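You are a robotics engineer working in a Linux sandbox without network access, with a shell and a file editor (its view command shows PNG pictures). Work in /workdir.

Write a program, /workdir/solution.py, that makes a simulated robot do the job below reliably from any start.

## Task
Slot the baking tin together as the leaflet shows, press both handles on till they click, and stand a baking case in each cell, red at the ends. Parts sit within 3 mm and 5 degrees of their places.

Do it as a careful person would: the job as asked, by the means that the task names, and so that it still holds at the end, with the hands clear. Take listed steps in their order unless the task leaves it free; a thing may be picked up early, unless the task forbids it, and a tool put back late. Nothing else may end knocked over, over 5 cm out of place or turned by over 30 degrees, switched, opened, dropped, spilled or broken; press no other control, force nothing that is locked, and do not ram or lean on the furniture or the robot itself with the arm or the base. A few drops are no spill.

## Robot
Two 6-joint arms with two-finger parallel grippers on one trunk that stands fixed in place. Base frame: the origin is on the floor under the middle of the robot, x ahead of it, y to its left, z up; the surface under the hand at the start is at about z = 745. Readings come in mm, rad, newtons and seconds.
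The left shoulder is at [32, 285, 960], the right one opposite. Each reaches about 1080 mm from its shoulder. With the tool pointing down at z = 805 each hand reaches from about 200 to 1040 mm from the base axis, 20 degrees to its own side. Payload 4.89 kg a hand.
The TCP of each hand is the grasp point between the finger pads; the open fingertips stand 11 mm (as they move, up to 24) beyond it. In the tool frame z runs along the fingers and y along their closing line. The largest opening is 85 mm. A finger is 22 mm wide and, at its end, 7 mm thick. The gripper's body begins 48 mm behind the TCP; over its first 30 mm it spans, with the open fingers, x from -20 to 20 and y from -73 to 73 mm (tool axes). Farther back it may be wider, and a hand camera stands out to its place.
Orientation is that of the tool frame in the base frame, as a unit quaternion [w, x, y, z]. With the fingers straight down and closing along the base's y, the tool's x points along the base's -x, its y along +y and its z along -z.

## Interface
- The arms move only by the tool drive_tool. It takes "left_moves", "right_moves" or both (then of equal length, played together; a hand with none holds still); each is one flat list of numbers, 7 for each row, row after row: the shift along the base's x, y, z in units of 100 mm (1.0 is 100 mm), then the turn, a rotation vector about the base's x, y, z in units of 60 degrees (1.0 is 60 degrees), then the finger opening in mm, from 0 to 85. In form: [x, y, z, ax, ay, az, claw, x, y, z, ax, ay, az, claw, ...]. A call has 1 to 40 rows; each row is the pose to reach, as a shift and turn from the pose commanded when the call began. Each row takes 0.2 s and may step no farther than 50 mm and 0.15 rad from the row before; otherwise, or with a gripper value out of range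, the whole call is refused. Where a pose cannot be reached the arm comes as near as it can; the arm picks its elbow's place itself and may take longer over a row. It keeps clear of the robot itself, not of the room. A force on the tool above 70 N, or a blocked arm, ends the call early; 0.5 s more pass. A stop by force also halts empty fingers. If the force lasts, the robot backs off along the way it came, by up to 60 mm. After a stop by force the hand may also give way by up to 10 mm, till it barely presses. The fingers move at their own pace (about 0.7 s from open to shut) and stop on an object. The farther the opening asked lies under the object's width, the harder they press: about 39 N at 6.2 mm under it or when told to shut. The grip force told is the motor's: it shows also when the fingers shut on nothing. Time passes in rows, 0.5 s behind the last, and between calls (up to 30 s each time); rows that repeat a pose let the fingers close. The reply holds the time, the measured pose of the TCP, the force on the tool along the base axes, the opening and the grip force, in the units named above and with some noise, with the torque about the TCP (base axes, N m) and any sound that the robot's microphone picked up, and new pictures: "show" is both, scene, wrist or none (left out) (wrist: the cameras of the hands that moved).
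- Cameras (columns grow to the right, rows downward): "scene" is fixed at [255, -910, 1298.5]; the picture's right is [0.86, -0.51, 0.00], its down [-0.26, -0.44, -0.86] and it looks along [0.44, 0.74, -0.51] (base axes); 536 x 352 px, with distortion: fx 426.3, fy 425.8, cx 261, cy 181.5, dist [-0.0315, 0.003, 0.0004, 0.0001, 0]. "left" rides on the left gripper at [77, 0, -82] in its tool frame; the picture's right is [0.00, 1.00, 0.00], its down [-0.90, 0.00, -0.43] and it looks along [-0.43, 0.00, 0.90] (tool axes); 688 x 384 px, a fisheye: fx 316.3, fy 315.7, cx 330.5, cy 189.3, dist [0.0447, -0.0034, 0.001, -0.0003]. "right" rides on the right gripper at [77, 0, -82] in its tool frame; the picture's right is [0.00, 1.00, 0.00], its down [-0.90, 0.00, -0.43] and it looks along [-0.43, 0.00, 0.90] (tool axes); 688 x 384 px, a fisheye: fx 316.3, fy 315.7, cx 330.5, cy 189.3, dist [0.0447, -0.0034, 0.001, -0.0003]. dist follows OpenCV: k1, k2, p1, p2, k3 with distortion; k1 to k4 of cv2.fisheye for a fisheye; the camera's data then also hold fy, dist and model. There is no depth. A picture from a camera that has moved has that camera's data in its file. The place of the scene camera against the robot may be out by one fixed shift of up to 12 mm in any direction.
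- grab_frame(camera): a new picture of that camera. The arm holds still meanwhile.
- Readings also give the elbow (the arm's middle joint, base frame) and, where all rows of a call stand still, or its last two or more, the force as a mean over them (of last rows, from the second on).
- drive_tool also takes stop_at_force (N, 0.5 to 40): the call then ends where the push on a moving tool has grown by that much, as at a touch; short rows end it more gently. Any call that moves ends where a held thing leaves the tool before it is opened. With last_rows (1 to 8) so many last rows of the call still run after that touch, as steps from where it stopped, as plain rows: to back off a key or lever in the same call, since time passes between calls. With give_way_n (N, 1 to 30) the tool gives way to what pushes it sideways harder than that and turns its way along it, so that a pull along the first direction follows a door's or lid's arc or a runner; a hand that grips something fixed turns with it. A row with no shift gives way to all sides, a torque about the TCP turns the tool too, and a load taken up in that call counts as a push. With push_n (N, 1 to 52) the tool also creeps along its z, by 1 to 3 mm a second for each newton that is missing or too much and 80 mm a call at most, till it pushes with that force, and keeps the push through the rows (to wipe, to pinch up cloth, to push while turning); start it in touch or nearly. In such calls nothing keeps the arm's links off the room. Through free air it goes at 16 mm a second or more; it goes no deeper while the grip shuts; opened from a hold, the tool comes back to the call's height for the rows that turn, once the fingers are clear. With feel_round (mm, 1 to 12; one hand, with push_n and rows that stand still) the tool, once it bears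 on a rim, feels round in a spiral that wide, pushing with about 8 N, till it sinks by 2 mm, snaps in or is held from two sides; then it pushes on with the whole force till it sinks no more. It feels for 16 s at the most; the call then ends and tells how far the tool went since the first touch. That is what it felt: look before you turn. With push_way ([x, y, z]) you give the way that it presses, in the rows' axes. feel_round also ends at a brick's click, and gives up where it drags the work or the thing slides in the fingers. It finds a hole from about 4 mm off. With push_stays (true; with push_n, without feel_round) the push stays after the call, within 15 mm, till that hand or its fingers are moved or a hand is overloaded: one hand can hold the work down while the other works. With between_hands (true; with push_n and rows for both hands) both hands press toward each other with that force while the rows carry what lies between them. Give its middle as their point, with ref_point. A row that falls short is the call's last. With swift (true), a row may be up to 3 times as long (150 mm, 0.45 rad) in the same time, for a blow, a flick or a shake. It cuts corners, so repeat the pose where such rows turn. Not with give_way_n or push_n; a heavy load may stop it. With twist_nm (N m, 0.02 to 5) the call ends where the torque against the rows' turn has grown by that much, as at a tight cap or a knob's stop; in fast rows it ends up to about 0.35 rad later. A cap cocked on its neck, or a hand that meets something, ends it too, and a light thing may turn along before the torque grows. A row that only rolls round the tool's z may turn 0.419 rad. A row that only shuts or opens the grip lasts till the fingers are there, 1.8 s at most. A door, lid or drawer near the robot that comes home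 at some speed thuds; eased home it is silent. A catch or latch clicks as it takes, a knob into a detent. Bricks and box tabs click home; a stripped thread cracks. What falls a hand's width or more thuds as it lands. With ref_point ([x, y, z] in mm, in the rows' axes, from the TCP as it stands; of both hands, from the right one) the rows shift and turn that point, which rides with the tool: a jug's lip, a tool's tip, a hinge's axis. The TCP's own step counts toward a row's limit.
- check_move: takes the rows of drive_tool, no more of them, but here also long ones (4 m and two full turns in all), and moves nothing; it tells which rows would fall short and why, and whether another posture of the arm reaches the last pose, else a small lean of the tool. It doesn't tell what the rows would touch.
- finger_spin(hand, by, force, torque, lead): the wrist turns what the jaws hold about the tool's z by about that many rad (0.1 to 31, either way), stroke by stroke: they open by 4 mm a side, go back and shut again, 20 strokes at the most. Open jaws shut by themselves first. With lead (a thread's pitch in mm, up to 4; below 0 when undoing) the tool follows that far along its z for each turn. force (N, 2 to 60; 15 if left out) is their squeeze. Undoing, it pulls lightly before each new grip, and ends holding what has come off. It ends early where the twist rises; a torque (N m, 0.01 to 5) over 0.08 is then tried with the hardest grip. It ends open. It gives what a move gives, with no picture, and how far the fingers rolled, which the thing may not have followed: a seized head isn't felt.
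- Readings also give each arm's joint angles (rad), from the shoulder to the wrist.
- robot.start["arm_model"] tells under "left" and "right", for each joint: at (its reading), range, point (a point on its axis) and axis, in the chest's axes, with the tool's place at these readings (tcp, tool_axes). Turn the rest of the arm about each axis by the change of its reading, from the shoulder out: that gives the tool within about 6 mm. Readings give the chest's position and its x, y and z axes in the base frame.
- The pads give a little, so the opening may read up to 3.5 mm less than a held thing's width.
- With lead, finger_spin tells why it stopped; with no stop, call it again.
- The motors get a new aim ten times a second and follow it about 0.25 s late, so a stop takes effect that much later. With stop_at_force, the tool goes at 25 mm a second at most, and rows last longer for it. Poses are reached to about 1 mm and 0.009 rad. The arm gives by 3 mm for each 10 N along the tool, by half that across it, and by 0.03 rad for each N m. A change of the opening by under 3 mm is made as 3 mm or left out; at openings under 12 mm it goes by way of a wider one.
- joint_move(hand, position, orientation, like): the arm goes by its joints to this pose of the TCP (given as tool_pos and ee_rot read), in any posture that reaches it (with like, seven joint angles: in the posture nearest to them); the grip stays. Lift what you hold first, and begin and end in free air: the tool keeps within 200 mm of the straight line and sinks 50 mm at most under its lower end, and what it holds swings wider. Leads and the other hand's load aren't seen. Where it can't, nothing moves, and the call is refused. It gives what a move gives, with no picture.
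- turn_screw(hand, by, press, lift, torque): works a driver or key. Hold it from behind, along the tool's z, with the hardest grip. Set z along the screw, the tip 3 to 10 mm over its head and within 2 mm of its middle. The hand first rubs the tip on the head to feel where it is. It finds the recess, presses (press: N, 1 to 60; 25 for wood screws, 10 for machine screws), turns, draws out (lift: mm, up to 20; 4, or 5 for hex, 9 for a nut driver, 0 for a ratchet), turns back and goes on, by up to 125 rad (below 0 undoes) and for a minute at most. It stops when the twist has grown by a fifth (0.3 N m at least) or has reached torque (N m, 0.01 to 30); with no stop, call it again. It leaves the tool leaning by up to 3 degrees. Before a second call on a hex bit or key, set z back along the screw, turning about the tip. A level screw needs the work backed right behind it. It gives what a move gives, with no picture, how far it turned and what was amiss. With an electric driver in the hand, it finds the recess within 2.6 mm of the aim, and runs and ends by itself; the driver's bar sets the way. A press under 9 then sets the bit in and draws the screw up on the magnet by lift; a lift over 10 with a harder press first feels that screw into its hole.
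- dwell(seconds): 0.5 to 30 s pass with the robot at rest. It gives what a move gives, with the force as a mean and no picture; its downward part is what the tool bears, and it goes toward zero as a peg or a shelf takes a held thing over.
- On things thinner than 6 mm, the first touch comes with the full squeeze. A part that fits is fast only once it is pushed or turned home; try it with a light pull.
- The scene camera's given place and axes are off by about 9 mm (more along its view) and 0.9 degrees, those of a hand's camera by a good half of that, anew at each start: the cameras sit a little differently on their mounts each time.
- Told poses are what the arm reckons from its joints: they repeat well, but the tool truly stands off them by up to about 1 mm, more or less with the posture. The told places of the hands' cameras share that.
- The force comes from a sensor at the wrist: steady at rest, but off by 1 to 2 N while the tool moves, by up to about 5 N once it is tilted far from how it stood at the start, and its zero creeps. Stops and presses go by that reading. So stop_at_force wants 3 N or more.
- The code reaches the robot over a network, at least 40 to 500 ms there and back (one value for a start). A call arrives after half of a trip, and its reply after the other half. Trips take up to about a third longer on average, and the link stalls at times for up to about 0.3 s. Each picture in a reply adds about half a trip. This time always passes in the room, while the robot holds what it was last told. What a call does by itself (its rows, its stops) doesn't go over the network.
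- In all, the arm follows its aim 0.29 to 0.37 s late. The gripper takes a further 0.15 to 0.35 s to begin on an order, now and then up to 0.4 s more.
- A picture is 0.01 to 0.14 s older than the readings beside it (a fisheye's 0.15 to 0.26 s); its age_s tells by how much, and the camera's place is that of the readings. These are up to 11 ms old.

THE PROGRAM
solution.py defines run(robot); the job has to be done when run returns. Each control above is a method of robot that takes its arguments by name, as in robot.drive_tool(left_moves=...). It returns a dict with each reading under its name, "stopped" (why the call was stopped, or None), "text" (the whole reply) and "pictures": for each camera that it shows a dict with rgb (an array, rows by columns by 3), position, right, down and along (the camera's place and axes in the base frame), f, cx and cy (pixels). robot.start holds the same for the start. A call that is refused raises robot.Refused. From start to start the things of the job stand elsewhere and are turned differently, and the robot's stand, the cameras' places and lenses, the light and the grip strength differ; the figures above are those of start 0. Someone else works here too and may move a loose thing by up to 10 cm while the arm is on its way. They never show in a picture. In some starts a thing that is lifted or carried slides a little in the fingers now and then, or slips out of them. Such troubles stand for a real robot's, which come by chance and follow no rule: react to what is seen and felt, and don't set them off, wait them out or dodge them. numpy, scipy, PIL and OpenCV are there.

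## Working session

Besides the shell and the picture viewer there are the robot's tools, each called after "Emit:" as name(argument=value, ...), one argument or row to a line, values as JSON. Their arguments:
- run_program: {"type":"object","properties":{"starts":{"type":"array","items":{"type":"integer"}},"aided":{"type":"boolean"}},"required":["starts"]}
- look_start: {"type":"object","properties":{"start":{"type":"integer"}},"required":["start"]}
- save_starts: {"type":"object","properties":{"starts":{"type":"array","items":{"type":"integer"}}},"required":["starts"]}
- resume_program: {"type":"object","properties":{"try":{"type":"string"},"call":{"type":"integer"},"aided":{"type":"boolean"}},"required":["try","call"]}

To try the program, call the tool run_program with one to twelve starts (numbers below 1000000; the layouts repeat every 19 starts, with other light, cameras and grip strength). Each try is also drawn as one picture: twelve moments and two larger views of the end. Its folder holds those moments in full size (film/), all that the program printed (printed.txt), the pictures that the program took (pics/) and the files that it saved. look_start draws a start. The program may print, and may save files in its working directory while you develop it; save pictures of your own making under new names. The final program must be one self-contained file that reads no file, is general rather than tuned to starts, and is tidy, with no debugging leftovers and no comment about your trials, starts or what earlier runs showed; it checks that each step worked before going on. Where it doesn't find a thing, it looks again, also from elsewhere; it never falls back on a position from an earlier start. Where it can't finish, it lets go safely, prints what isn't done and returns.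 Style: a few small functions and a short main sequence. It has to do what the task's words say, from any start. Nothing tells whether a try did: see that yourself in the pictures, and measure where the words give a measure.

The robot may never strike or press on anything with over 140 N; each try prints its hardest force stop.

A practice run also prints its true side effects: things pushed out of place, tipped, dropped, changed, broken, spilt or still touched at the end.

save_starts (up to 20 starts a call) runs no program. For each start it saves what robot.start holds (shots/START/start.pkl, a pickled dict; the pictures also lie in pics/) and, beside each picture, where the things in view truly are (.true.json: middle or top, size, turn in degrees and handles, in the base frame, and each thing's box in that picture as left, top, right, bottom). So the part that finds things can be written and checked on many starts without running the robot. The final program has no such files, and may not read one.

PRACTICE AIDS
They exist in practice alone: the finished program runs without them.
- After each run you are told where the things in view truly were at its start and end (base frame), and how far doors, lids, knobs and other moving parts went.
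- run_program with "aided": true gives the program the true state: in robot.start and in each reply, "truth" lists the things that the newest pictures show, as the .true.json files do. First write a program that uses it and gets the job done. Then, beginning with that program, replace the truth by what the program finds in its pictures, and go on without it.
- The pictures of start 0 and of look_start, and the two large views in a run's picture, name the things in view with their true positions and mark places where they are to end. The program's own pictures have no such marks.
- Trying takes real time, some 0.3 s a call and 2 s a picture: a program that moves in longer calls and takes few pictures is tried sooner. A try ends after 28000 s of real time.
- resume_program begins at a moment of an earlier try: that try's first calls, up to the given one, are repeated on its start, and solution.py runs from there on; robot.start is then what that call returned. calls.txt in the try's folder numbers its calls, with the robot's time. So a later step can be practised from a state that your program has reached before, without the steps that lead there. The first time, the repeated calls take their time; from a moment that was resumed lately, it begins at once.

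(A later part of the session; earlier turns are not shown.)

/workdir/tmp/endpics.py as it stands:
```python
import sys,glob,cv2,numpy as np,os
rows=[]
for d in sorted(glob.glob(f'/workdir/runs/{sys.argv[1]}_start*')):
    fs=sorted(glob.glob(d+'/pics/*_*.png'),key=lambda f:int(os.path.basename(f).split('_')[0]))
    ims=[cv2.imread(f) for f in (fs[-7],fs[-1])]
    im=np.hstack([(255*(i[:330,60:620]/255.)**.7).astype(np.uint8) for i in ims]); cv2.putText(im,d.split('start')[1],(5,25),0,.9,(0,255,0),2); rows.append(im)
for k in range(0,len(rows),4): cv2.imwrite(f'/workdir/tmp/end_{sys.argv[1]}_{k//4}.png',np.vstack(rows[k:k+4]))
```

View /workdir/tmp/end_023_0.png

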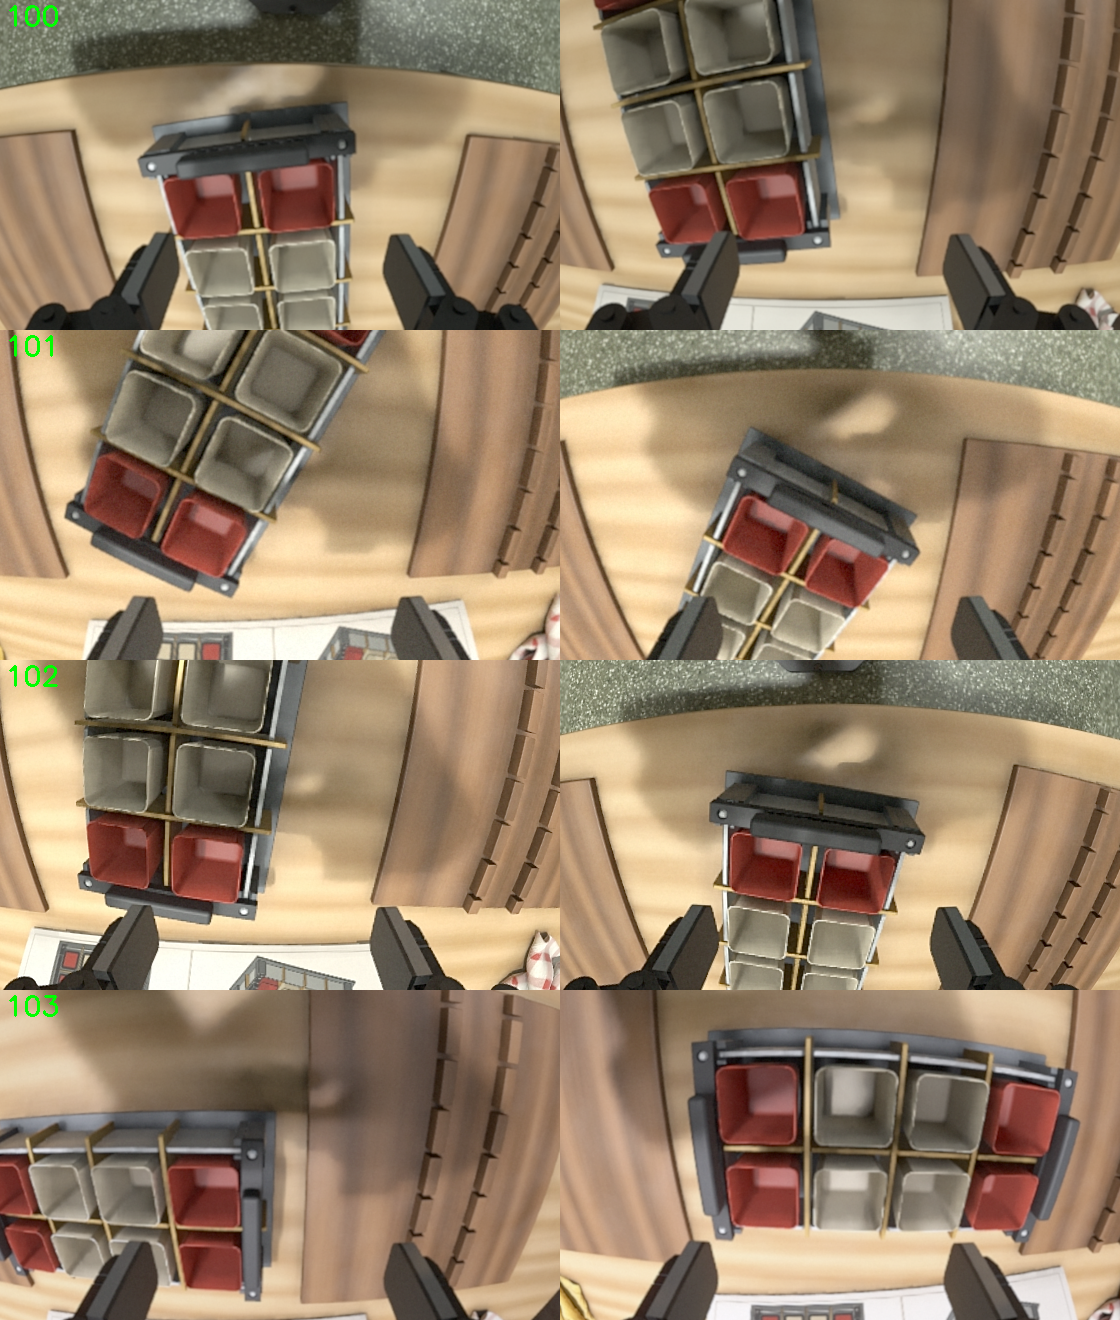

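View /workdir/tmp/end_023_1.png

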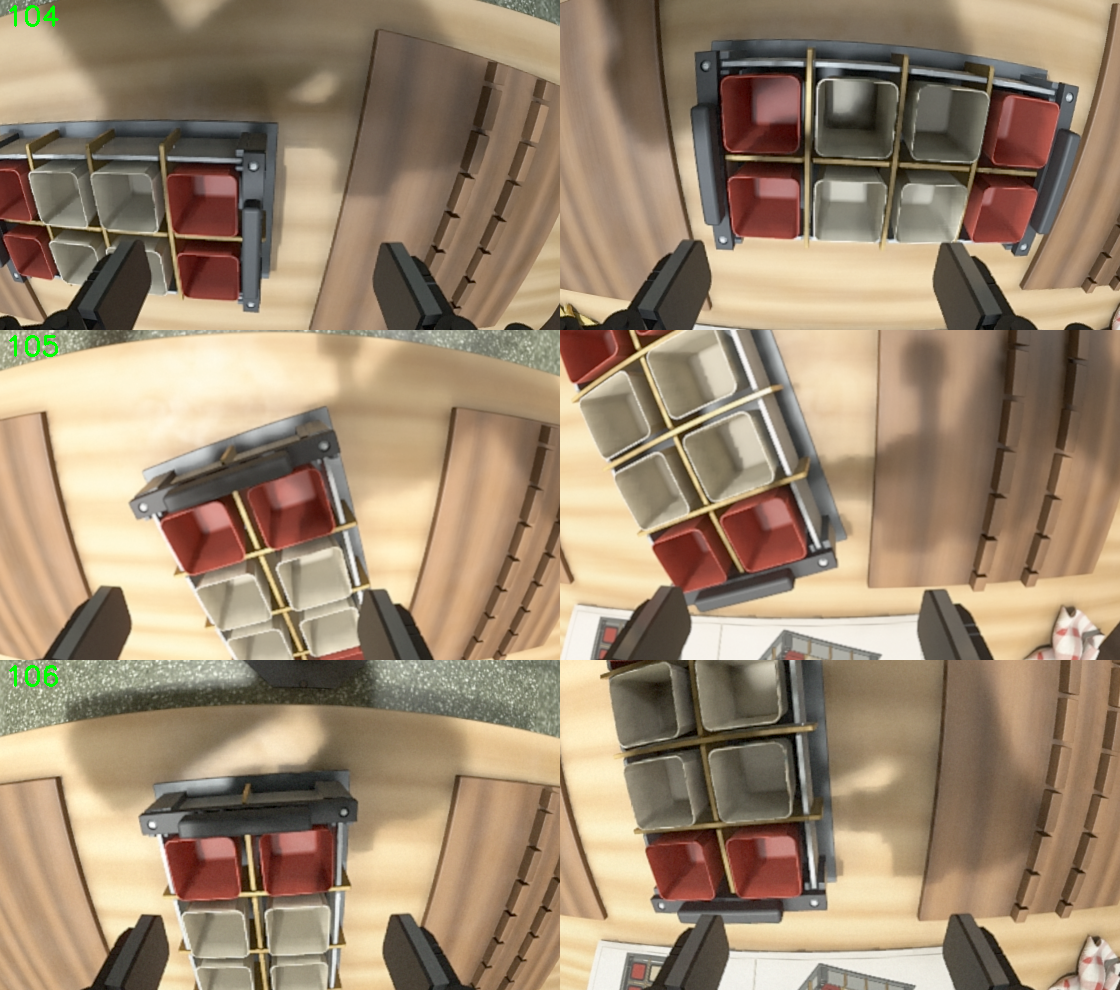

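Emit:
run_program(
  starts=[107,108,109,110,111,112],
)

```text
start 107: the program ran to its end; ended at 1469 s after 520 calls; force stops 0; side effects: none; picture: runs/024_start107/film.png
truly, at the start (base frame, mm): tin base middle [635.0, 47.0, 773.0], turned -84.0 degrees; long tin wall middle [695.0, 357.0, 777.0], turned -86.0 degrees; long tin wall middle [773.0, 363.0, 777.0], turned -86.0 degrees; short tin wall middle [501.0, 342.0, 777.0], turned -86.0 degrees; short tin wall middle [578.0, 348.0, 777.0], turned -86.0 degrees; long divider middle [734.0, 360.0, 777.0], turned -86.0 degrees; short divider middle [540.0, 345.0, 777.0], turned -86.0 degrees; short divider middle [617.0, 351.0, 777.0], turned -86.0 degrees; short divider middle [656.0, 354.0, 777.0], turned -86.0 degrees; red baking case middle [515.0, -170.0, 783.0], turned -93.0 degrees; red baking case middle [576.0, -252.0, 783.0], turned 180.0 degrees; cream baking case middle [515.0, -255.0, 783.0], turned -87.0 degrees; cream baking case middle [603.0, -143.0, 783.0], turned -113.0 degrees; cream baking case middle [608.0, -326.0, 783.0], turned -172.0 degrees; cream baking case middle [677.0, -185.0, 783.0], turned -87.0 degrees; red baking case middle [532.0, -351.0, 783.0], turned -176.0 degrees
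truly, at the end (base frame, mm): tin base middle [635.0, 47.0, 773.0], turned -84.0 degrees; long tin wall middle [696.0, 53.0, 771.0], turned -84.0 degrees; long tin wall middle [574.0, 40.0, 771.0], turned -84.0 degrees; short tin wall middle [624.0, 166.0, 771.0], turned 6.0 degrees; short tin wall middle [648.0, -73.0, 771.0], turned 6.0 degrees; long divider middle [635.0, 47.0, 771.0], turned -84.0 degrees; short divider middle [629.0, 104.0, 771.0], turned 6.0 degrees; short divider middle [635.0, 46.0, 771.0], turned 6.0 degrees; short divider middle [641.0, -11.0, 771.0], turned 6.0 degrees; red baking case middle [658.0, 136.0, 777.0], turned -174.0 degrees; red baking case middle [676.0, -36.0, 777.0], turned 96.0 degrees; cream baking case middle [664.0, 79.0, 777.0], turned -174.0 degrees; cream baking case middle [669.0, 21.0, 777.0], turned -174.0 degrees; cream baking case middle [600.0, 73.0, 777.0], turned 95.0 degrees; cream baking case middle [607.0, 15.0, 777.0], turned -174.0 degrees; red baking case middle [612.0, -43.0, 777.0], turned 96.0 degrees
the fingers missed the cream baking case
The tin is assembled and filled.

start 108: the program ran to its end; ended at 1245 s after 522 calls; force stops 0; side effects: none; picture: runs/024_start108/film.png
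truly, at the start (base frame, mm): tin base middle [700.0, -60.0, 773.0], turned -90.0 degrees; long tin wall middle [743.0, 245.0, 777.0], turned -90.0 degrees; long tin wall middle [821.0, 245.0, 777.0], turned -90.0 degrees; short tin wall middle [548.0, 245.0, 777.0], turned -90.0 degrees; short tin wall middle [626.0, 245.0, 777.0], turned -90.0 degrees; long divider middle [782.0, 245.0, 777.0], turned -90.0 degrees; short divider middle [587.0, 245.0, 777.0], turned -90.0 degrees; short divider middle [665.0, 245.0, 777.0], turned -90.0 degrees; short divider middle [704.0, 245.0, 777.0], turned -90.0 degrees; red baking case middle [560.0, -231.0, 783.0], turned -139.0 degrees; red baking case middle [643.0, -355.0, 783.0], turned -90.0 degrees; cream baking case middle [573.0, -366.0, 783.0], turned -109.0 degrees; cream baking case middle [643.0, -270.0, 783.0], turned -93.0 degrees; cream baking case middle [654.0, -464.0, 783.0], turned -37.0 degrees; cream baking case middle [742.0, -279.0, 783.0], turned -115.0 degrees; red baking case middle [565.0, -440.0, 783.0], turned -93.0 degrees
truly, at the end (base frame, mm): tin base middle [700.0, -60.0, 773.0], turned -90.0 degrees; long tin wall middle [639.0, -60.0, 771.0], turned -90.0 degrees; long tin wall middle [763.0, -60.0, 771.0], turned -90.0 degrees; short tin wall middle [701.0, -180.0, 771.0], turned 0.0 degrees; short tin wall middle [701.0, 60.0, 771.0], turned -180.0 degrees; long divider middle [701.0, -60.0, 771.0], turned -90.0 degrees; short divider middle [701.0, -118.0, 771.0], turned 0.0 degrees; short divider middle [701.0, -60.0, 771.0], turned 0.0 degrees; short divider middle [700.0, -2.0, 771.0], turned 0.0 degrees; red baking case middle [669.0, -146.0, 777.0], turned -90.0 degrees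; red baking case middle [732.0, 27.0, 777.0], turned -179.0 degrees; cream baking case middle [732.0, -30.0, 777.0], turned -180.0 degrees; cream baking case middle [669.0, -90.0, 777.0], turned -180.0 degrees; cream baking case middle [670.0, -30.0, 777.0], turned -90.0 degrees; cream baking case middle [733.0, -89.0, 777.0], turned -180.0 degrees; red baking case middle [733.0, -147.0, 777.0], turned 0.0 degrees
The tin is assembled and filled.

start 109: the program ran to its end; ended at 1243 s after 524 calls; force stops 0; side effects: none; picture: runs/024_start109/film.png
truly, at the start (base frame, mm): tin base middle [685.0, -115.0, 773.0], turned -19.0 degrees; long tin wall middle [743.0, 195.0, 777.0], turned -90.0 degrees; long tin wall middle [821.0, 195.0, 777.0], turned -90.0 degrees; short tin wall middle [548.0, 195.0, 777.0], turned -90.0 degrees; short tin wall middle [626.0, 195.0, 777.0], turned -90.0 degrees; long divider middle [782.0, 195.0, 777.0], turned -90.0 degrees; short divider middle [587.0, 195.0, 777.0], turned -90.0 degrees; short divider middle [665.0, 195.0, 777.0], turned -90.0 degrees; short divider middle [704.0, 195.0, 777.0], turned -90.0 degrees; red baking case middle [530.0, -328.0, 783.0], turned 150.0 degrees; red baking case middle [643.0, -405.0, 783.0], turned -90.0 degrees; cream baking case middle [583.0, -410.0, 783.0], turned -88.0 degrees; cream baking case middle [607.0, -291.0, 783.0], turned -74.0 degrees; cream baking case middle [643.0, -490.0, 783.0], turned -90.0 degrees; cream baking case middle [727.0, -335.0, 783.0], turned -87.0 degrees; red baking case middle [565.0, -490.0, 783.0], turned -93.0 degrees
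truly, at the end (base frame, mm): tin base middle [685.0, -115.0, 773.0], turned -19.0 degrees; long tin wall middle [705.0, -56.0, 771.0], turned -19.0 degrees; long tin wall middle [665.0, -174.0, 771.0], turned -19.0 degrees; short tin wall middle [799.0, -153.0, 771.0], turned 71.0 degrees; long divider middle [685.0, -115.0, 771.0], turned -19.0 degrees; short divider middle [630.0, -96.0, 771.0], turned 71.0 degrees; short divider middle [740.0, -133.0, 771.0], turned 71.0 degrees; short divider middle [686.0, -115.0, 771.0], turned 71.0 degrees; red baking case middle [757.0, -173.0, 777.0], turned 161.0 degrees; red baking case middle [614.0, -57.0, 777.0], turned -109.0 degrees; cream baking case middle [704.0, -155.0, 777.0], turned -109.0 degrees; cream baking case middle [668.0, -76.0, 777.0], turned -109.0 degrees; cream baking case middle [723.0, -95.0, 777.0], turned -109.0 degrees; cream baking case middle [647.0, -135.0, 777.0], turned -109.0 degrees; red baking case middle [592.0, -117.0, 777.0], turned -109.0 degrees; red baking case middle [778.0, -114.0, 777.0], turned -19.0 degrees
The tin is assembled and filled.

start 110: the program ran to its end; ended at 1234 s after 518 calls; force stops 0; side effects: none; picture: runs/024_start110/film.png
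truly, at the start (base frame, mm): tin base middle [712.0, 36.0, 773.0], turned -6.0 degrees; long tin wall middle [744.0, 295.0, 777.0], turned -90.0 degrees; long tin wall middle [822.0, 295.0, 777.0], turned -90.0 degrees; short tin wall middle [549.0, 295.0, 777.0], turned -90.0 degrees; short tin wall middle [627.0, 295.0, 777.0], turned -90.0 degrees; long divider middle [783.0, 295.0, 777.0], turned -90.0 degrees; short divider middle [588.0, 295.0, 777.0], turned -90.0 degrees; short divider middle [666.0, 295.0, 777.0], turned -90.0 degrees; short divider middle [705.0, 295.0, 777.0], turned -90.0 degrees; red baking case middle [527.0, -164.0, 779.0], turned 21.0 degrees; red baking case middle [643.0, -305.0, 783.0], turned -90.0 degrees; cream baking case middle [565.0, -305.0, 783.0], turned -87.0 degrees; cream baking case middle [630.0, -203.0, 783.0], turned 66.0 degrees; cream baking case middle [657.0, -369.0, 783.0], turned 103.0 degrees; cream baking case middle [727.0, -235.0, 783.0], turned -87.0 degrees; red baking case middle [534.0, -374.0, 783.0], turned -29.0 degrees
truly, at the end (base frame, mm): tin base middle [712.0, 35.0, 773.0], turned -6.0 degrees; long tin wall middle [719.0, 97.0, 771.0], turned -6.0 degrees; long tin wall middle [706.0, -27.0, 771.0], turned -6.0 degrees; short tin wall middle [593.0, 48.0, 771.0], turned 84.0 degrees; short tin wall middle [832.0, 22.0, 771.0], turned -96.0 degrees; long divider middle [713.0, 35.0, 771.0], turned -6.0 degrees; short divider middle [655.0, 41.0, 771.0], turned 84.0 degrees; short divider middle [713.0, 35.0, 771.0], turned 84.0 degrees; short divider middle [770.0, 29.0, 771.0], turned 84.0 degrees; red baking case middle [623.0, 14.0, 777.0], turned -6.0 degrees; red baking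 case middle [802.0, 57.0, 777.0], turned -95.0 degrees; cream baking case middle [681.0, 6.0, 777.0], turned -95.0 degrees; cream baking case middle [738.0, 1.0, 777.0], turned 84.0 degrees; cream baking case middle [745.0, 64.0, 777.0], turned 174.0 degrees; cream baking case middle [687.0, 69.0, 777.0], turned -96.0 degrees; red baking case middle [795.0, -5.0, 777.0], turned -6.0 degrees
The tin is assembled and filled.

start 111: the program ran to its end; ended at 1266 s after 519 calls; force stops 0; side effects: none; picture: runs/024_start111/film.png
truly, at the start (base frame, mm): tin base middle [601.0, -12.0, 773.0], turned 10.0 degrees; long tin wall middle [696.0, 306.0, 777.0], turned -97.0 degrees; long tin wall middle [773.0, 296.0, 777.0], turned -97.0 degrees; short tin wall middle [502.0, 331.0, 777.0], turned -97.0 degrees; short tin wall middle [580.0, 321.0, 777.0], turned -97.0 degrees; long divider middle [734.0, 301.0, 777.0], turned -97.0 degrees; short divider middle [541.0, 326.0, 777.0], turned -97.0 degrees; short divider middle [618.0, 316.0, 777.0], turned -97.0 degrees; short divider middle [657.0, 311.0, 777.0], turned -97.0 degrees; red baking case middle [510.0, -193.0, 783.0], turned 37.0 degrees; red baking case middle [593.0, -305.0, 783.0], turned -90.0 degrees; cream baking case middle [515.0, -305.0, 783.0], turned -87.0 degrees; cream baking case middle [593.0, -220.0, 783.0], turned -93.0 degrees; cream baking case middle [593.0, -390.0, 783.0], turned -90.0 degrees; cream baking case middle [660.0, -256.0, 783.0], turned -5.0 degrees; red baking case middle [515.0, -390.0, 783.0], turned -93.0 degrees
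truly, at the end (base frame, mm): tin base middle [601.0, -12.0, 773.0], turned 11.0 degrees; long tin wall middle [590.0, 49.0, 771.0], turned -169.0 degrees; long tin wall middle [613.0, -73.0, 771.0], turned -169.0 degrees; short tin wall middle [484.0, -34.0, 771.0], turned 100.0 degrees; short tin wall middle [720.0, 10.0, 771.0], turned 101.0 degrees; long divider middle [602.0, -12.0, 771.0], turned -169.0 degrees; short divider middle [545.0, -22.0, 771.0], turned 101.0 degrees; short divider middle [602.0, -12.0, 771.0], turned 101.0 degrees; short divider middle [659.0, -2.0, 771.0], turned 101.0 degrees; red baking case middle [510.0, 3.0, 777.0], turned 11.0 degrees; red baking case middle [682.0, 35.0, 777.0], turned -80.0 degrees; cream baking case middle [578.0, -48.0, 777.0], turned -79.0 degrees; cream baking case middle [567.0, 13.0, 777.0], turned -79.0 degrees; cream baking case middle [625.0, 24.0, 777.0], turned -79.0 degrees; cream baking case middle [636.0, -38.0, 777.0], turned 11.0 degrees; red baking case middle [693.0, -27.0, 777.0], turned -79.0 degrees
The tin is assembled and filled.

start 112: the program ran to its end; ended at 1199 s after 518 calls; force stops 0; side effects: none; picture: runs/024_start112/film.png
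truly, at the start (base frame, mm): tin base middle [533.0, -7.0, 773.0], turned 174.0 degrees; long tin wall middle [593.0, 280.0, 777.0], turned -95.0 degrees; long tin wall middle [671.0, 273.0, 777.0], turned -95.0 degrees; short tin wall middle [399.0, 299.0, 777.0], turned -95.0 degrees; short tin wall middle [477.0, 291.0, 777.0], turned -95.0 degrees; long divider middle [632.0, 277.0, 777.0], turned -95.0 degrees; short divider middle [438.0, 295.0, 777.0], turned -95.0 degrees; short divider middle [516.0, 288.0, 777.0], turned -95.0 degrees; short divider middle [554.0, 284.0, 777.0], turned -95.0 degrees; red baking case middle [415.0, -220.0, 783.0], turned -93.0 degrees; red baking case middle [493.0, -305.0, 783.0], turned -90.0 degrees; cream baking case middle [401.0, -291.0, 783.0], turned -135.0 degrees; cream baking case middle [493.0, -220.0, 783.0], turned -93.0 degrees; cream baking case middle [493.0, -390.0, 783.0], turned -90.0 degrees; cream baking case middle [597.0, -181.0, 783.0], turned 83.0 degrees; red baking case middle [400.0, -392.0, 783.0], turned -102.0 degrees
truly, at the end (base frame, mm): tin base middle [533.0, -7.0, 773.0], turned 174.0 degrees; long tin wall middle [540.0, 55.0, 771.0], turned 174.0 degrees; long tin wall middle [527.0, -69.0, 771.0], turned 174.0 degrees; short tin wall middle [414.0, 6.0, 771.0], turned -96.0 degrees; long divider middle [534.0, -7.0, 771.0], turned 174.0 degrees; short divider middle [591.0, -13.0, 771.0], turned -96.0 degrees; short divider middle [476.0, -1.0, 771.0], turned -96.0 degrees; short divider middle [534.0, -7.0, 771.0], turned -96.0 degrees; red baking case middle [450.0, 34.0, 777.0], turned -97.0 degrees; red baking case middle [444.0, -29.0, 777.0], turned -96.0 degrees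; cream baking case middle [559.0, -42.0, 777.0], turned 174.0 degrees; cream baking case middle [501.0, -35.0, 777.0], turned -96.0 degrees; cream baking case middle [508.0, 27.0, 777.0], turned -96.0 degrees; cream baking case middle [566.0, 21.0, 777.0], turned 84.0 degrees; red baking case middle [616.0, -49.0, 777.0], turned -97.0 degrees; red baking case middle [624.0, 15.0, 777.0], turned -96.0 degrees
The tin is assembled and filled.
```

```bash
cd /workdir
cat > tmp/end024.txt <<'P'
107: B 635 47 773 -84; L 696 53 771 -84; L 574 40 771 -84; S 624 166 771 6; S 648 -73 771 6; D 635 47 771 -84; d 629 104 771 6; d 635 46 771 6; d 641 -11 771 6; r 658 136 777 -174; r 676 -36 777 96; c 664 79 777 -174; c 669 21 777 -174; c 600 73 777 95; c 607 15 777 -174; r 612 -43 777 96
108: B 700 -60 773 -90; L 639 -60 771 -90; L 763 -60 771 -90; S 701 -180 771 0; S 701 60 771 -180; D 701 -60 771 -90; d 701 -118 771 0; d 701 -60 771 0; d 700 -2 771 0; r 669 -146 777 -90; r 732 27 777 -179; c 732 -30 777 -180; c 669 -90 777 -180; c 670 -30 777 -90; c 733 -89 777 -180; r 733 -147 777 0
109: B 685 -115 773 -19; L 705 -56 771 -19; L 665 -174 771 -19; S 799 -153 771 71; D 685 -115 771 -19; d 630 -96 771 71; d 740 -133 771 71; d 686 -115 771 71; r 757 -173 777 161; r 614 -57 777 -109; c 704 -155 777 -109; c 668 -76 777 -109; c 723 -95 777 -109; c 647 -135 777 -109; r 592 -117 777 -109; r 778 -114 777 -19
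110: B 712 35 773 -6; L 719 97 771 -6; L 706 -27 771 -6; S 593 48 771 84; S 832 22 771 -96; D 713 35 771 -6; d 655 41 771 84; d 713 35 771 84; d 770 29 771 84; r 623 14 777 -6; r 802 57 777 -95; c 681 6 777 -95; c 738 1 777 84; c 745 64 777 174; c 687 69 777 -96; r 795 -5 777 -6
111: B 601 -12 773 11; L 590 49 771 -169; L 613 -73 771 -169; S 484 -34 771 100; S 720 10 771 101; D 602 -12 771 -169; d 545 -22 771 101; d 602 -12 771 101; d 659 -2 771 101; r 510 3 777 11; r 682 35 777 -80; c 578 -48 777 -79; c 567 13 777 -79; c 625 24 777 -79; c 636 -38 777 11; r 693 -27 777 -79
112: B 533 -7 773 174; L 540 55 771 174; L 527 -69 771 174; S 414 6 771 -96; D 534 -7 771 174; d 591 -13 771 -96; d 476 -1 771 -96; d 534 -7 771 -96; r 450 34 777 -97; r 444 -29 777 -96; c 559 -42 777 174; c 501 -35 777 -96; c 508 27 777 -96; c 566 21 777 84; r 616 -49 777 -97; r 624 15 777 -96
P
python3 tmp/endcheck.py tmp/end024.txt; python3 tmp/endpics.py 024
```

```text
107 plates n=8 max 1.0 mm z {np.float64(771.0)} | cases n=7 0.7 1.4 1.0 0.2 1.7 0.6 1.2 z {np.float64(777.0)} | max turn 1.0
108 plates n=8 max 0.7 mm z {np.float64(771.0)} | cases n=7 1.2 0.7 1.1 1.1 1.2 1.5 1.3 z {np.float64(777.0)} | max turn 1.0
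109 plates n=7 max 0.8 mm z {np.float64(771.0)} | cases n=8 1.4 1.5 2.0 0.4 0.5 0.9 1.1 1.0 z {np.float64(777.0)} | max turn 0.0
110 plates n=8 max 0.5 mm z {np.float64(771.0)} | cases n=7 0.7 0.5 1.4 0.1 1.3 0.1 0.7 z {np.float64(777.0)} | max turn 1.0
111 plates n=8 max 0.8 mm z {np.float64(771.0)} | cases n=7 0.5 0.9 0.7 0.4 0.7 0.9 0.5 z {np.float64(777.0)} | max turn 1.0
112 plates n=7 max 0.5 mm z {np.float64(771.0)} | cases n=8 1.0 0.5 1.1 0.5 0.1 0.5 2.1 0.8 z {np.float64(777.0)} | max turn 1.0
```

View /workdir/tmp/end_024_0.png

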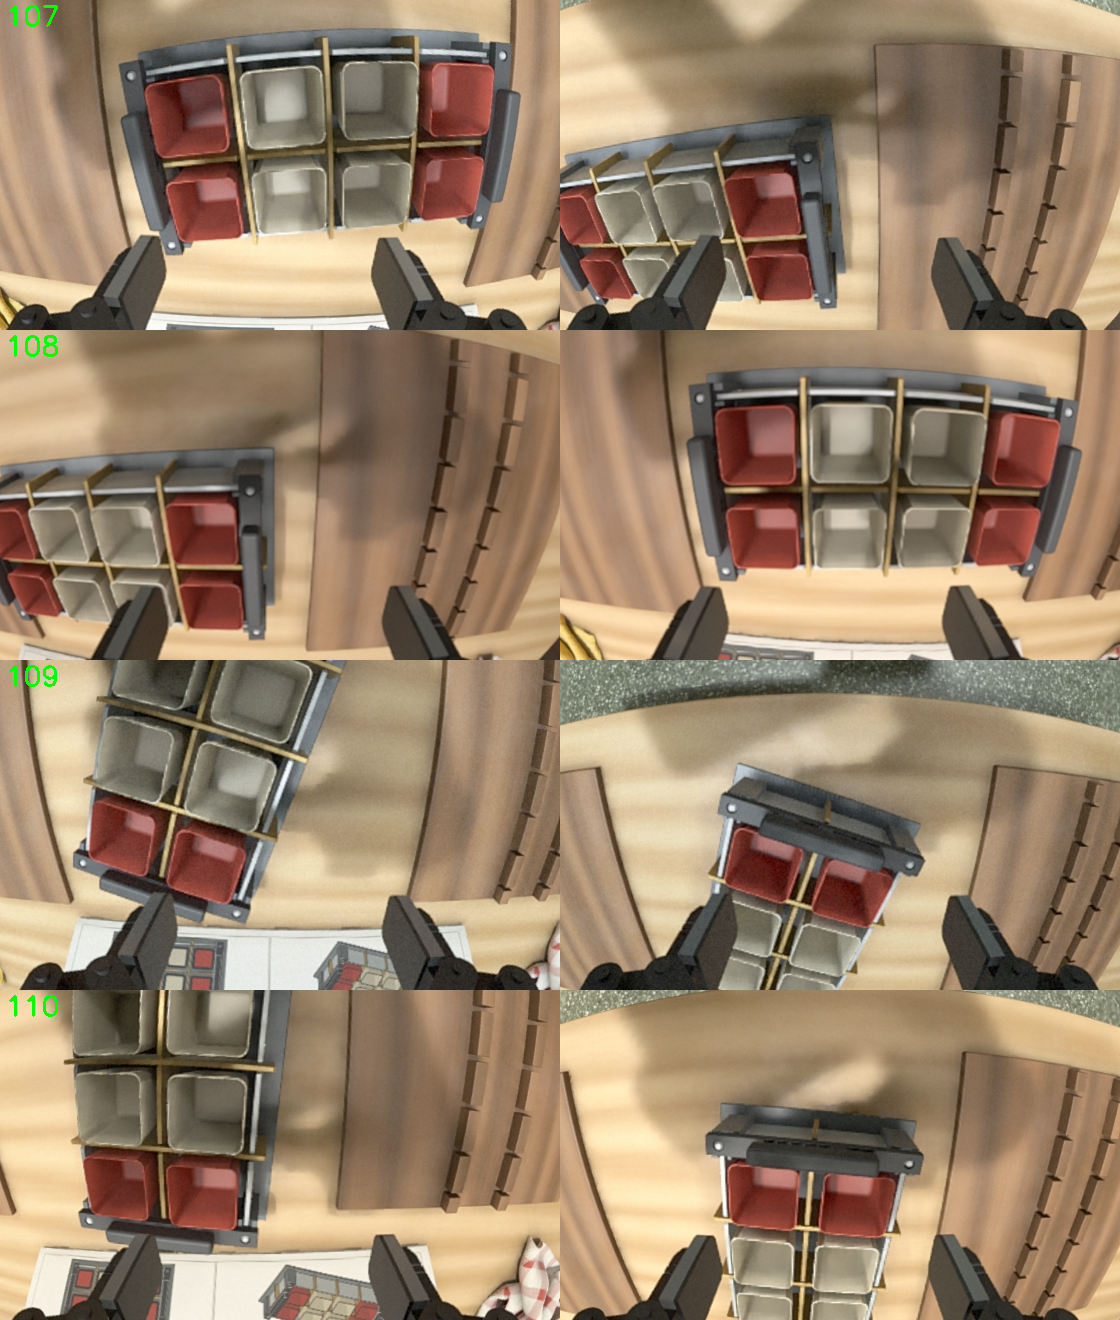

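View /workdir/tmp/end_024_1.png

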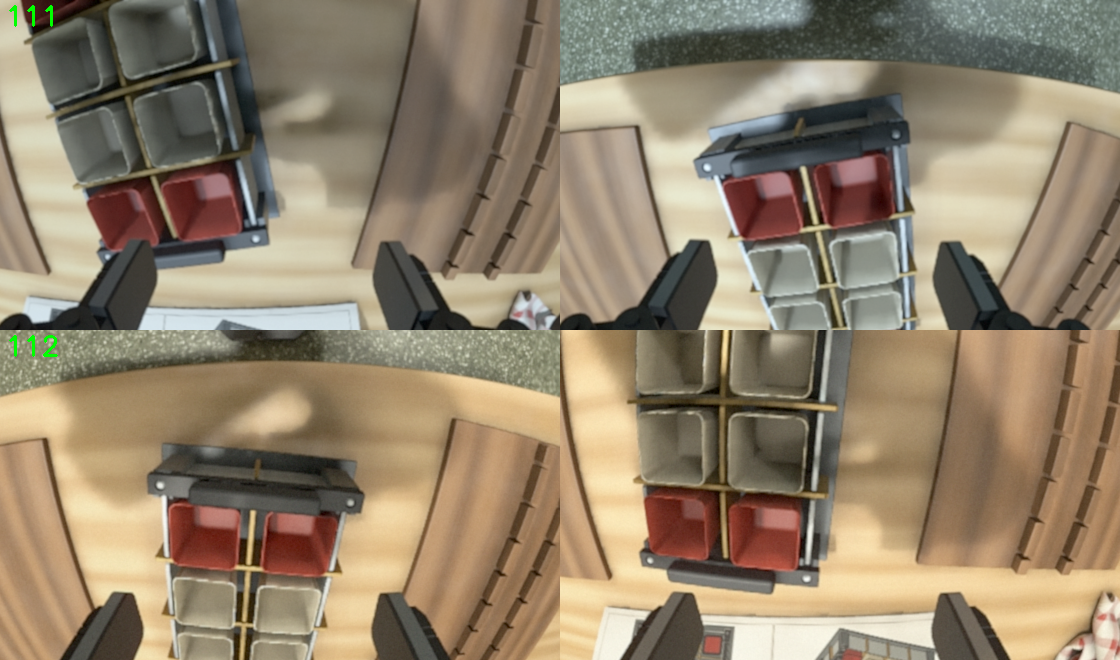

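Emit:
run_program(
  starts=[113,114,115,116,117,118],
)

```text
start 113: the program ran to its end; ended at 1191 s after 520 calls; force stops 0; side effects: none; picture: runs/025_start113/film.png
truly, at the start (base frame, mm): tin base middle [596.0, -101.0, 773.0], turned -16.0 degrees; long tin wall middle [695.0, 203.0, 777.0], turned -85.0 degrees; long tin wall middle [773.0, 210.0, 777.0], turned -85.0 degrees; short tin wall middle [501.0, 184.0, 777.0], turned -85.0 degrees; short tin wall middle [578.0, 192.0, 777.0], turned -85.0 degrees; long divider middle [734.0, 207.0, 777.0], turned -85.0 degrees; short divider middle [540.0, 188.0, 777.0], turned -85.0 degrees; short divider middle [617.0, 195.0, 777.0], turned -85.0 degrees; short divider middle [656.0, 199.0, 777.0], turned -85.0 degrees; red baking case middle [515.0, -313.0, 783.0], turned -93.0 degrees; red baking case middle [593.0, -399.0, 783.0], turned -90.0 degrees; cream baking case middle [515.0, -398.0, 783.0], turned -87.0 degrees; cream baking case middle [593.0, -314.0, 783.0], turned -93.0 degrees; cream baking case middle [592.0, -484.0, 783.0], turned -90.0 degrees; cream baking case middle [677.0, -329.0, 783.0], turned -87.0 degrees; red baking case middle [501.0, -473.0, 783.0], turned 51.0 degrees
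truly, at the end (base frame, mm): tin base middle [596.0, -101.0, 773.0], turned -16.0 degrees; long tin wall middle [578.0, -161.0, 771.0], turned -16.0 degrees; long tin wall middle [612.0, -42.0, 771.0], turned -16.0 degrees; short tin wall middle [711.0, -134.0, 771.0], turned 74.0 degrees; short tin wall middle [479.0, -70.0, 771.0], turned 74.0 degrees; long divider middle [595.0, -101.0, 771.0], turned -16.0 degrees; short divider middle [651.0, -117.0, 771.0], turned 74.0 degrees; short divider middle [595.0, -101.0, 771.0], turned 74.0 degrees; short divider middle [539.0, -85.0, 771.0], turned 74.0 degrees; red baking case middle [670.0, -156.0, 777.0], turned -106.0 degrees; red baking case middle [503.0, -108.0, 777.0], turned -106.0 degrees; cream baking case middle [559.0, -124.0, 777.0], turned -16.0 degrees; cream baking case middle [614.0, -140.0, 777.0], turned -106.0 degrees; cream baking case middle [633.0, -80.0, 777.0], turned -106.0 degrees; cream baking case middle [577.0, -63.0, 777.0], turned -105.0 degrees; red baking case middle [520.0, -48.0, 777.0], turned 74.0 degrees
the long wall slipped out of the fingers
The tin is assembled and filled.

start 114: the program ran to its end; ended at 1695 s after 599 calls; force stops 0; side effects: none; picture: runs/025_start114/film.png
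truly, at the start (base frame, mm): tin base middle [687.0, -166.0, 773.0], turned -92.0 degrees; long tin wall middle [744.0, 145.0, 777.0], turned -90.0 degrees; long tin wall middle [822.0, 145.0, 777.0], turned -90.0 degrees; short tin wall middle [549.0, 145.0, 777.0], turned -90.0 degrees; short tin wall middle [627.0, 145.0, 777.0], turned -90.0 degrees; long divider middle [783.0, 145.0, 777.0], turned -90.0 degrees; short divider middle [588.0, 145.0, 777.0], turned -90.0 degrees; short divider middle [666.0, 145.0, 777.0], turned -90.0 degrees; short divider middle [705.0, 145.0, 777.0], turned -90.0 degrees; red baking case middle [554.0, -354.0, 783.0], turned 13.0 degrees; red baking case middle [653.0, -460.0, 783.0], turned 74.0 degrees; cream baking case middle [566.0, -471.0, 783.0], turned -85.0 degrees; cream baking case middle [641.0, -383.0, 783.0], turned -91.0 degrees; cream baking case middle [646.0, -553.0, 783.0], turned -88.0 degrees; cream baking case middle [713.0, -374.0, 783.0], turned -161.0 degrees; red baking case middle [568.0, -556.0, 783.0], turned -91.0 degrees
truly, at the end (base frame, mm): tin base middle [687.0, -166.0, 773.0], turned -92.0 degrees; long tin wall middle [625.0, -164.0, 771.0], turned -92.0 degrees; long tin wall middle [749.0, -168.0, 771.0], turned 88.0 degrees; short tin wall middle [682.0, -286.0, 771.0], turned 178.0 degrees; long divider middle [687.0, -166.0, 771.0], turned -92.0 degrees; short divider middle [688.0, -108.0, 771.0], turned 178.0 degrees; short divider middle [685.0, -224.0, 771.0], turned 178.0 degrees; short divider middle [687.0, -167.0, 771.0], turned 178.0 degrees; red baking case middle [653.0, -251.0, 777.0], turned 88.0 degrees; red baking case middle [715.0, -254.0, 777.0], turned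 178.0 degrees; cream baking case middle [655.0, -195.0, 777.0], turned 88.0 degrees; cream baking case middle [720.0, -138.0, 777.0], turned -1.0 degrees; cream baking case middle [718.0, -196.0, 777.0], turned -1.0 degrees; cream baking case middle [656.0, -137.0, 777.0], turned -92.0 degrees; red baking case middle [659.0, -78.0, 777.0], turned -1.0 degrees; red baking case middle [721.0, -81.0, 777.0], turned -2.0 degrees
the cream baking case does not sit right
The tin is assembled and filled.

start 115: the program ran to its end; ended at 1253 s after 524 calls; force stops 0; side effects: none; picture: runs/025_start115/film.png
truly, at the start (base frame, mm): tin base middle [563.0, -4.0, 773.0], turned 180.0 degrees; long tin wall middle [594.0, 292.0, 777.0], turned -93.0 degrees; long tin wall middle [672.0, 288.0, 777.0], turned -93.0 degrees; short tin wall middle [400.0, 302.0, 777.0], turned -93.0 degrees; short tin wall middle [478.0, 298.0, 777.0], turned -93.0 degrees; long divider middle [633.0, 290.0, 777.0], turned -93.0 degrees; short divider middle [439.0, 300.0, 777.0], turned -93.0 degrees; short divider middle [516.0, 296.0, 777.0], turned -93.0 degrees; short divider middle [555.0, 294.0, 777.0], turned -93.0 degrees; red baking case middle [410.0, -189.0, 783.0], turned 80.0 degrees; red baking case middle [493.0, -305.0, 783.0], turned -90.0 degrees; cream baking case middle [401.0, -278.0, 783.0], turned -127.0 degrees; cream baking case middle [493.0, -195.0, 783.0], turned -175.0 degrees; cream baking case middle [493.0, -390.0, 783.0], turned -90.0 degrees; cream baking case middle [590.0, -235.0, 783.0], turned -91.0 degrees; red baking case middle [415.0, -390.0, 783.0], turned -93.0 degrees
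truly, at the end (base frame, mm): tin base middle [563.0, -4.0, 773.0], turned 180.0 degrees; long tin wall middle [564.0, 57.0, 771.0], turned 180.0 degrees; long tin wall middle [564.0, -66.0, 771.0], turned 180.0 degrees; short tin wall middle [444.0, -3.0, 771.0], turned -90.0 degrees; short tin wall middle [684.0, -4.0, 771.0], turned -90.0 degrees; long divider middle [564.0, -4.0, 771.0], turned 180.0 degrees; short divider middle [506.0, -4.0, 771.0], turned -90.0 degrees; short divider middle [564.0, -4.0, 771.0], turned -90.0 degrees; short divider middle [622.0, -5.0, 771.0], turned -90.0 degrees; red baking case middle [652.0, 27.0, 777.0], turned 90.0 degrees; red baking case middle [477.0, 29.0, 777.0], turned -90.0 degrees; cream baking case middle [594.0, 27.0, 777.0], turned -90.0 degrees; cream baking case middle [535.0, -35.0, 777.0], turned 180.0 degrees; cream baking case middle [593.0, -36.0, 777.0], turned -90.0 degrees; cream baking case middle [535.0, 28.0, 777.0], turned -91.0 degrees; red baking case middle [477.0, -35.0, 777.0], turned -90.0 degrees
the red baking case does not sit right
The tin is assembled and filled.

start 116: the program ran to its end; ended at 1286 s after 524 calls; force stops 0; side effects: none; picture: runs/025_start116/film.png
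truly, at the start (base frame, mm): tin base middle [608.0, -116.0, 773.0], turned -37.0 degrees; long tin wall middle [693.0, 195.0, 777.0], turned -90.0 degrees; long tin wall middle [771.0, 195.0, 777.0], turned -90.0 degrees; short tin wall middle [498.0, 195.0, 777.0], turned -90.0 degrees; short tin wall middle [576.0, 195.0, 777.0], turned -90.0 degrees; long divider middle [732.0, 195.0, 777.0], turned -90.0 degrees; short divider middle [537.0, 195.0, 777.0], turned -90.0 degrees; short divider middle [615.0, 195.0, 777.0], turned -90.0 degrees; short divider middle [654.0, 195.0, 777.0], turned -90.0 degrees; red baking case middle [482.0, -332.0, 783.0], turned -124.0 degrees; red baking case middle [642.0, -411.0, 783.0], turned -180.0 degrees; cream baking case middle [523.0, -417.0, 783.0], turned -86.0 degrees; cream baking case middle [584.0, -336.0, 783.0], turned -175.0 degrees; cream baking case middle [615.0, -506.0, 783.0], turned 149.0 degrees; cream baking case middle [684.0, -343.0, 783.0], turned -86.0 degrees; red baking case middle [526.0, -502.0, 783.0], turned -92.0 degrees
truly, at the end (base frame, mm): tin base middle [608.0, -116.0, 773.0], turned -37.0 degrees; long tin wall middle [571.0, -166.0, 771.0], turned 143.0 degrees; long tin wall middle [646.0, -67.0, 771.0], turned -37.0 degrees; short tin wall middle [705.0, -188.0, 771.0], turned 53.0 degrees; short tin wall middle [513.0, -43.0, 771.0], turned 53.0 degrees; long divider middle [609.0, -116.0, 771.0], turned -37.0 degrees; short divider middle [655.0, -151.0, 771.0], turned -127.0 degrees; short divider middle [609.0, -116.0, 771.0], turned -127.0 degrees; short divider middle [563.0, -81.0, 771.0], turned -127.0 degrees; red baking case middle [698.0, -143.0, 777.0],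 turned -127.0 degrees; red baking case middle [519.0, -89.0, 777.0], turned 143.0 degrees; cream baking case middle [605.0, -73.0, 777.0], turned -127.0 degrees; cream baking case middle [651.0, -108.0, 777.0], turned 143.0 degrees; cream baking case middle [566.0, -124.0, 777.0], turned 143.0 degrees; cream baking case middle [613.0, -158.0, 777.0], turned -127.0 degrees; red baking case middle [659.0, -194.0, 777.0], turned -126.0 degrees
the cream baking case slipped out of the fingers
The tin is assembled and filled.

start 117: the program ran to its end; ended at 1327 s after 528 calls; force stops 0; side effects: none; picture: runs/025_start117/film.png
truly, at the start (base frame, mm): tin base middle [483.0, 40.0, 773.0], turned 115.0 degrees; long tin wall middle [594.0, 345.0, 777.0], turned -90.0 degrees; long tin wall middle [672.0, 345.0, 777.0], turned -90.0 degrees; short tin wall middle [399.0, 345.0, 777.0], turned -90.0 degrees; short tin wall middle [477.0, 345.0, 777.0], turned -90.0 degrees; long divider middle [633.0, 345.0, 777.0], turned -90.0 degrees; short divider middle [438.0, 345.0, 777.0], turned -90.0 degrees; short divider middle [516.0, 345.0, 777.0], turned -90.0 degrees; short divider middle [555.0, 345.0, 777.0], turned -90.0 degrees; red baking case middle [415.0, -170.0, 783.0], turned -93.0 degrees; red baking case middle [493.0, -255.0, 783.0], turned -90.0 degrees; cream baking case middle [385.0, -250.0, 783.0], turned -174.0 degrees; cream baking case middle [493.0, -170.0, 783.0], turned -93.0 degrees; cream baking case middle [493.0, -340.0, 783.0], turned -90.0 degrees; cream baking case middle [564.0, -181.0, 783.0], turned 36.0 degrees; red baking case middle [408.0, -350.0, 783.0], turned 84.0 degrees
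truly, at the end (base frame, mm): tin base middle [483.0, 40.0, 773.0], turned 115.0 degrees; long tin wall middle [427.0, 13.0, 771.0], turned -65.0 degrees; long tin wall middle [539.0, 66.0, 771.0], turned -65.0 degrees; short tin wall middle [535.0, -69.0, 771.0], turned 25.0 degrees; short tin wall middle [432.0, 148.0, 771.0], turned 25.0 degrees; long divider middle [483.0, 39.0, 771.0], turned -65.0 degrees; short divider middle [508.0, -13.0, 771.0], turned 25.0 degrees; short divider middle [458.0, 92.0, 771.0], turned 25.0 degrees; short divider middle [483.0, 39.0, 771.0], turned -155.0 degrees; red baking case middle [417.0, 105.0, 777.0], turned -154.0 degrees; red baking case middle [475.0, 132.0, 777.0], turned -154.0 degrees; cream baking case middle [525.0, 26.0, 777.0], turned 115.0 degrees; cream baking case middle [500.0, 79.0, 777.0], turned -155.0 degrees; cream baking case middle [442.0, 52.0, 777.0], turned -155.0 degrees; cream baking case middle [467.0, 0.0, 777.0], turned -64.0 degrees; red baking case middle [493.0, -54.0, 777.0], turned 26.0 degrees
The tin is assembled and filled.

start 118: the program ran to its end; ended at 1300 s after 526 calls; force stops 0; side effects: none; picture: runs/025_start118/film.png
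truly, at the start (base frame, mm): tin base middle [667.0, -9.0, 773.0], turned -100.0 degrees; long tin wall middle [694.0, 295.0, 777.0], turned -90.0 degrees; long tin wall middle [772.0, 295.0, 777.0], turned -90.0 degrees; short tin wall middle [499.0, 295.0, 777.0], turned -90.0 degrees; short tin wall middle [577.0, 295.0, 777.0], turned -90.0 degrees; long divider middle [733.0, 295.0, 777.0], turned -90.0 degrees; short divider middle [538.0, 295.0, 777.0], turned -90.0 degrees; short divider middle [616.0, 295.0, 777.0], turned -90.0 degrees; short divider middle [655.0, 295.0, 777.0], turned -90.0 degrees; red baking case middle [507.0, -165.0, 780.0], turned -113.0 degrees; red baking case middle [600.0, -300.0, 783.0], turned 125.0 degrees; cream baking case middle [495.0, -311.0, 783.0], turned 110.0 degrees; cream baking case middle [593.0, -220.0, 783.0], turned -93.0 degrees; cream baking case middle [593.0, -390.0, 783.0], turned -90.0 degrees; cream baking case middle [677.0, -235.0, 783.0], turned -87.0 degrees; red baking case middle [515.0, -390.0, 783.0], turned -93.0 degrees
truly, at the end (base frame, mm): tin base middle [667.0, -9.0, 773.0], turned -100.0 degrees; long tin wall middle [729.0, -19.0, 771.0], turned 80.0 degrees; long tin wall middle [607.0, 2.0, 771.0], turned 80.0 degrees; short tin wall middle [648.0, -127.0, 771.0], turned -10.0 degrees; short tin wall middle [687.0, 109.0, 771.0], turned -10.0 degrees; long divider middle [668.0, -9.0, 771.0], turned 81.0 degrees; short divider middle [658.0, -66.0, 771.0], turned -10.0 degrees; short divider middle [668.0, -9.0, 771.0], turned -9.0 degrees; short divider middle [678.0, 49.0, 771.0], turned -10.0 degrees; red baking case middle [685.0, -100.0, 777.0], turned -10.0 degrees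; red baking case middle [622.0, -89.0, 777.0], turned 170.0 degrees; cream baking case middle [694.0, -43.0, 777.0], turned 171.0 degrees; cream baking case middle [704.0, 15.0, 777.0], turned -10.0 degrees; cream baking case middle [642.0, 27.0, 777.0], turned -9.0 degrees; cream baking case middle [632.0, -32.0, 777.0], turned -9.0 degrees; red baking case middle [651.0, 82.0, 777.0], turned -10.0 degrees
the red baking case does not sit right
The tin is assembled and filled.
```

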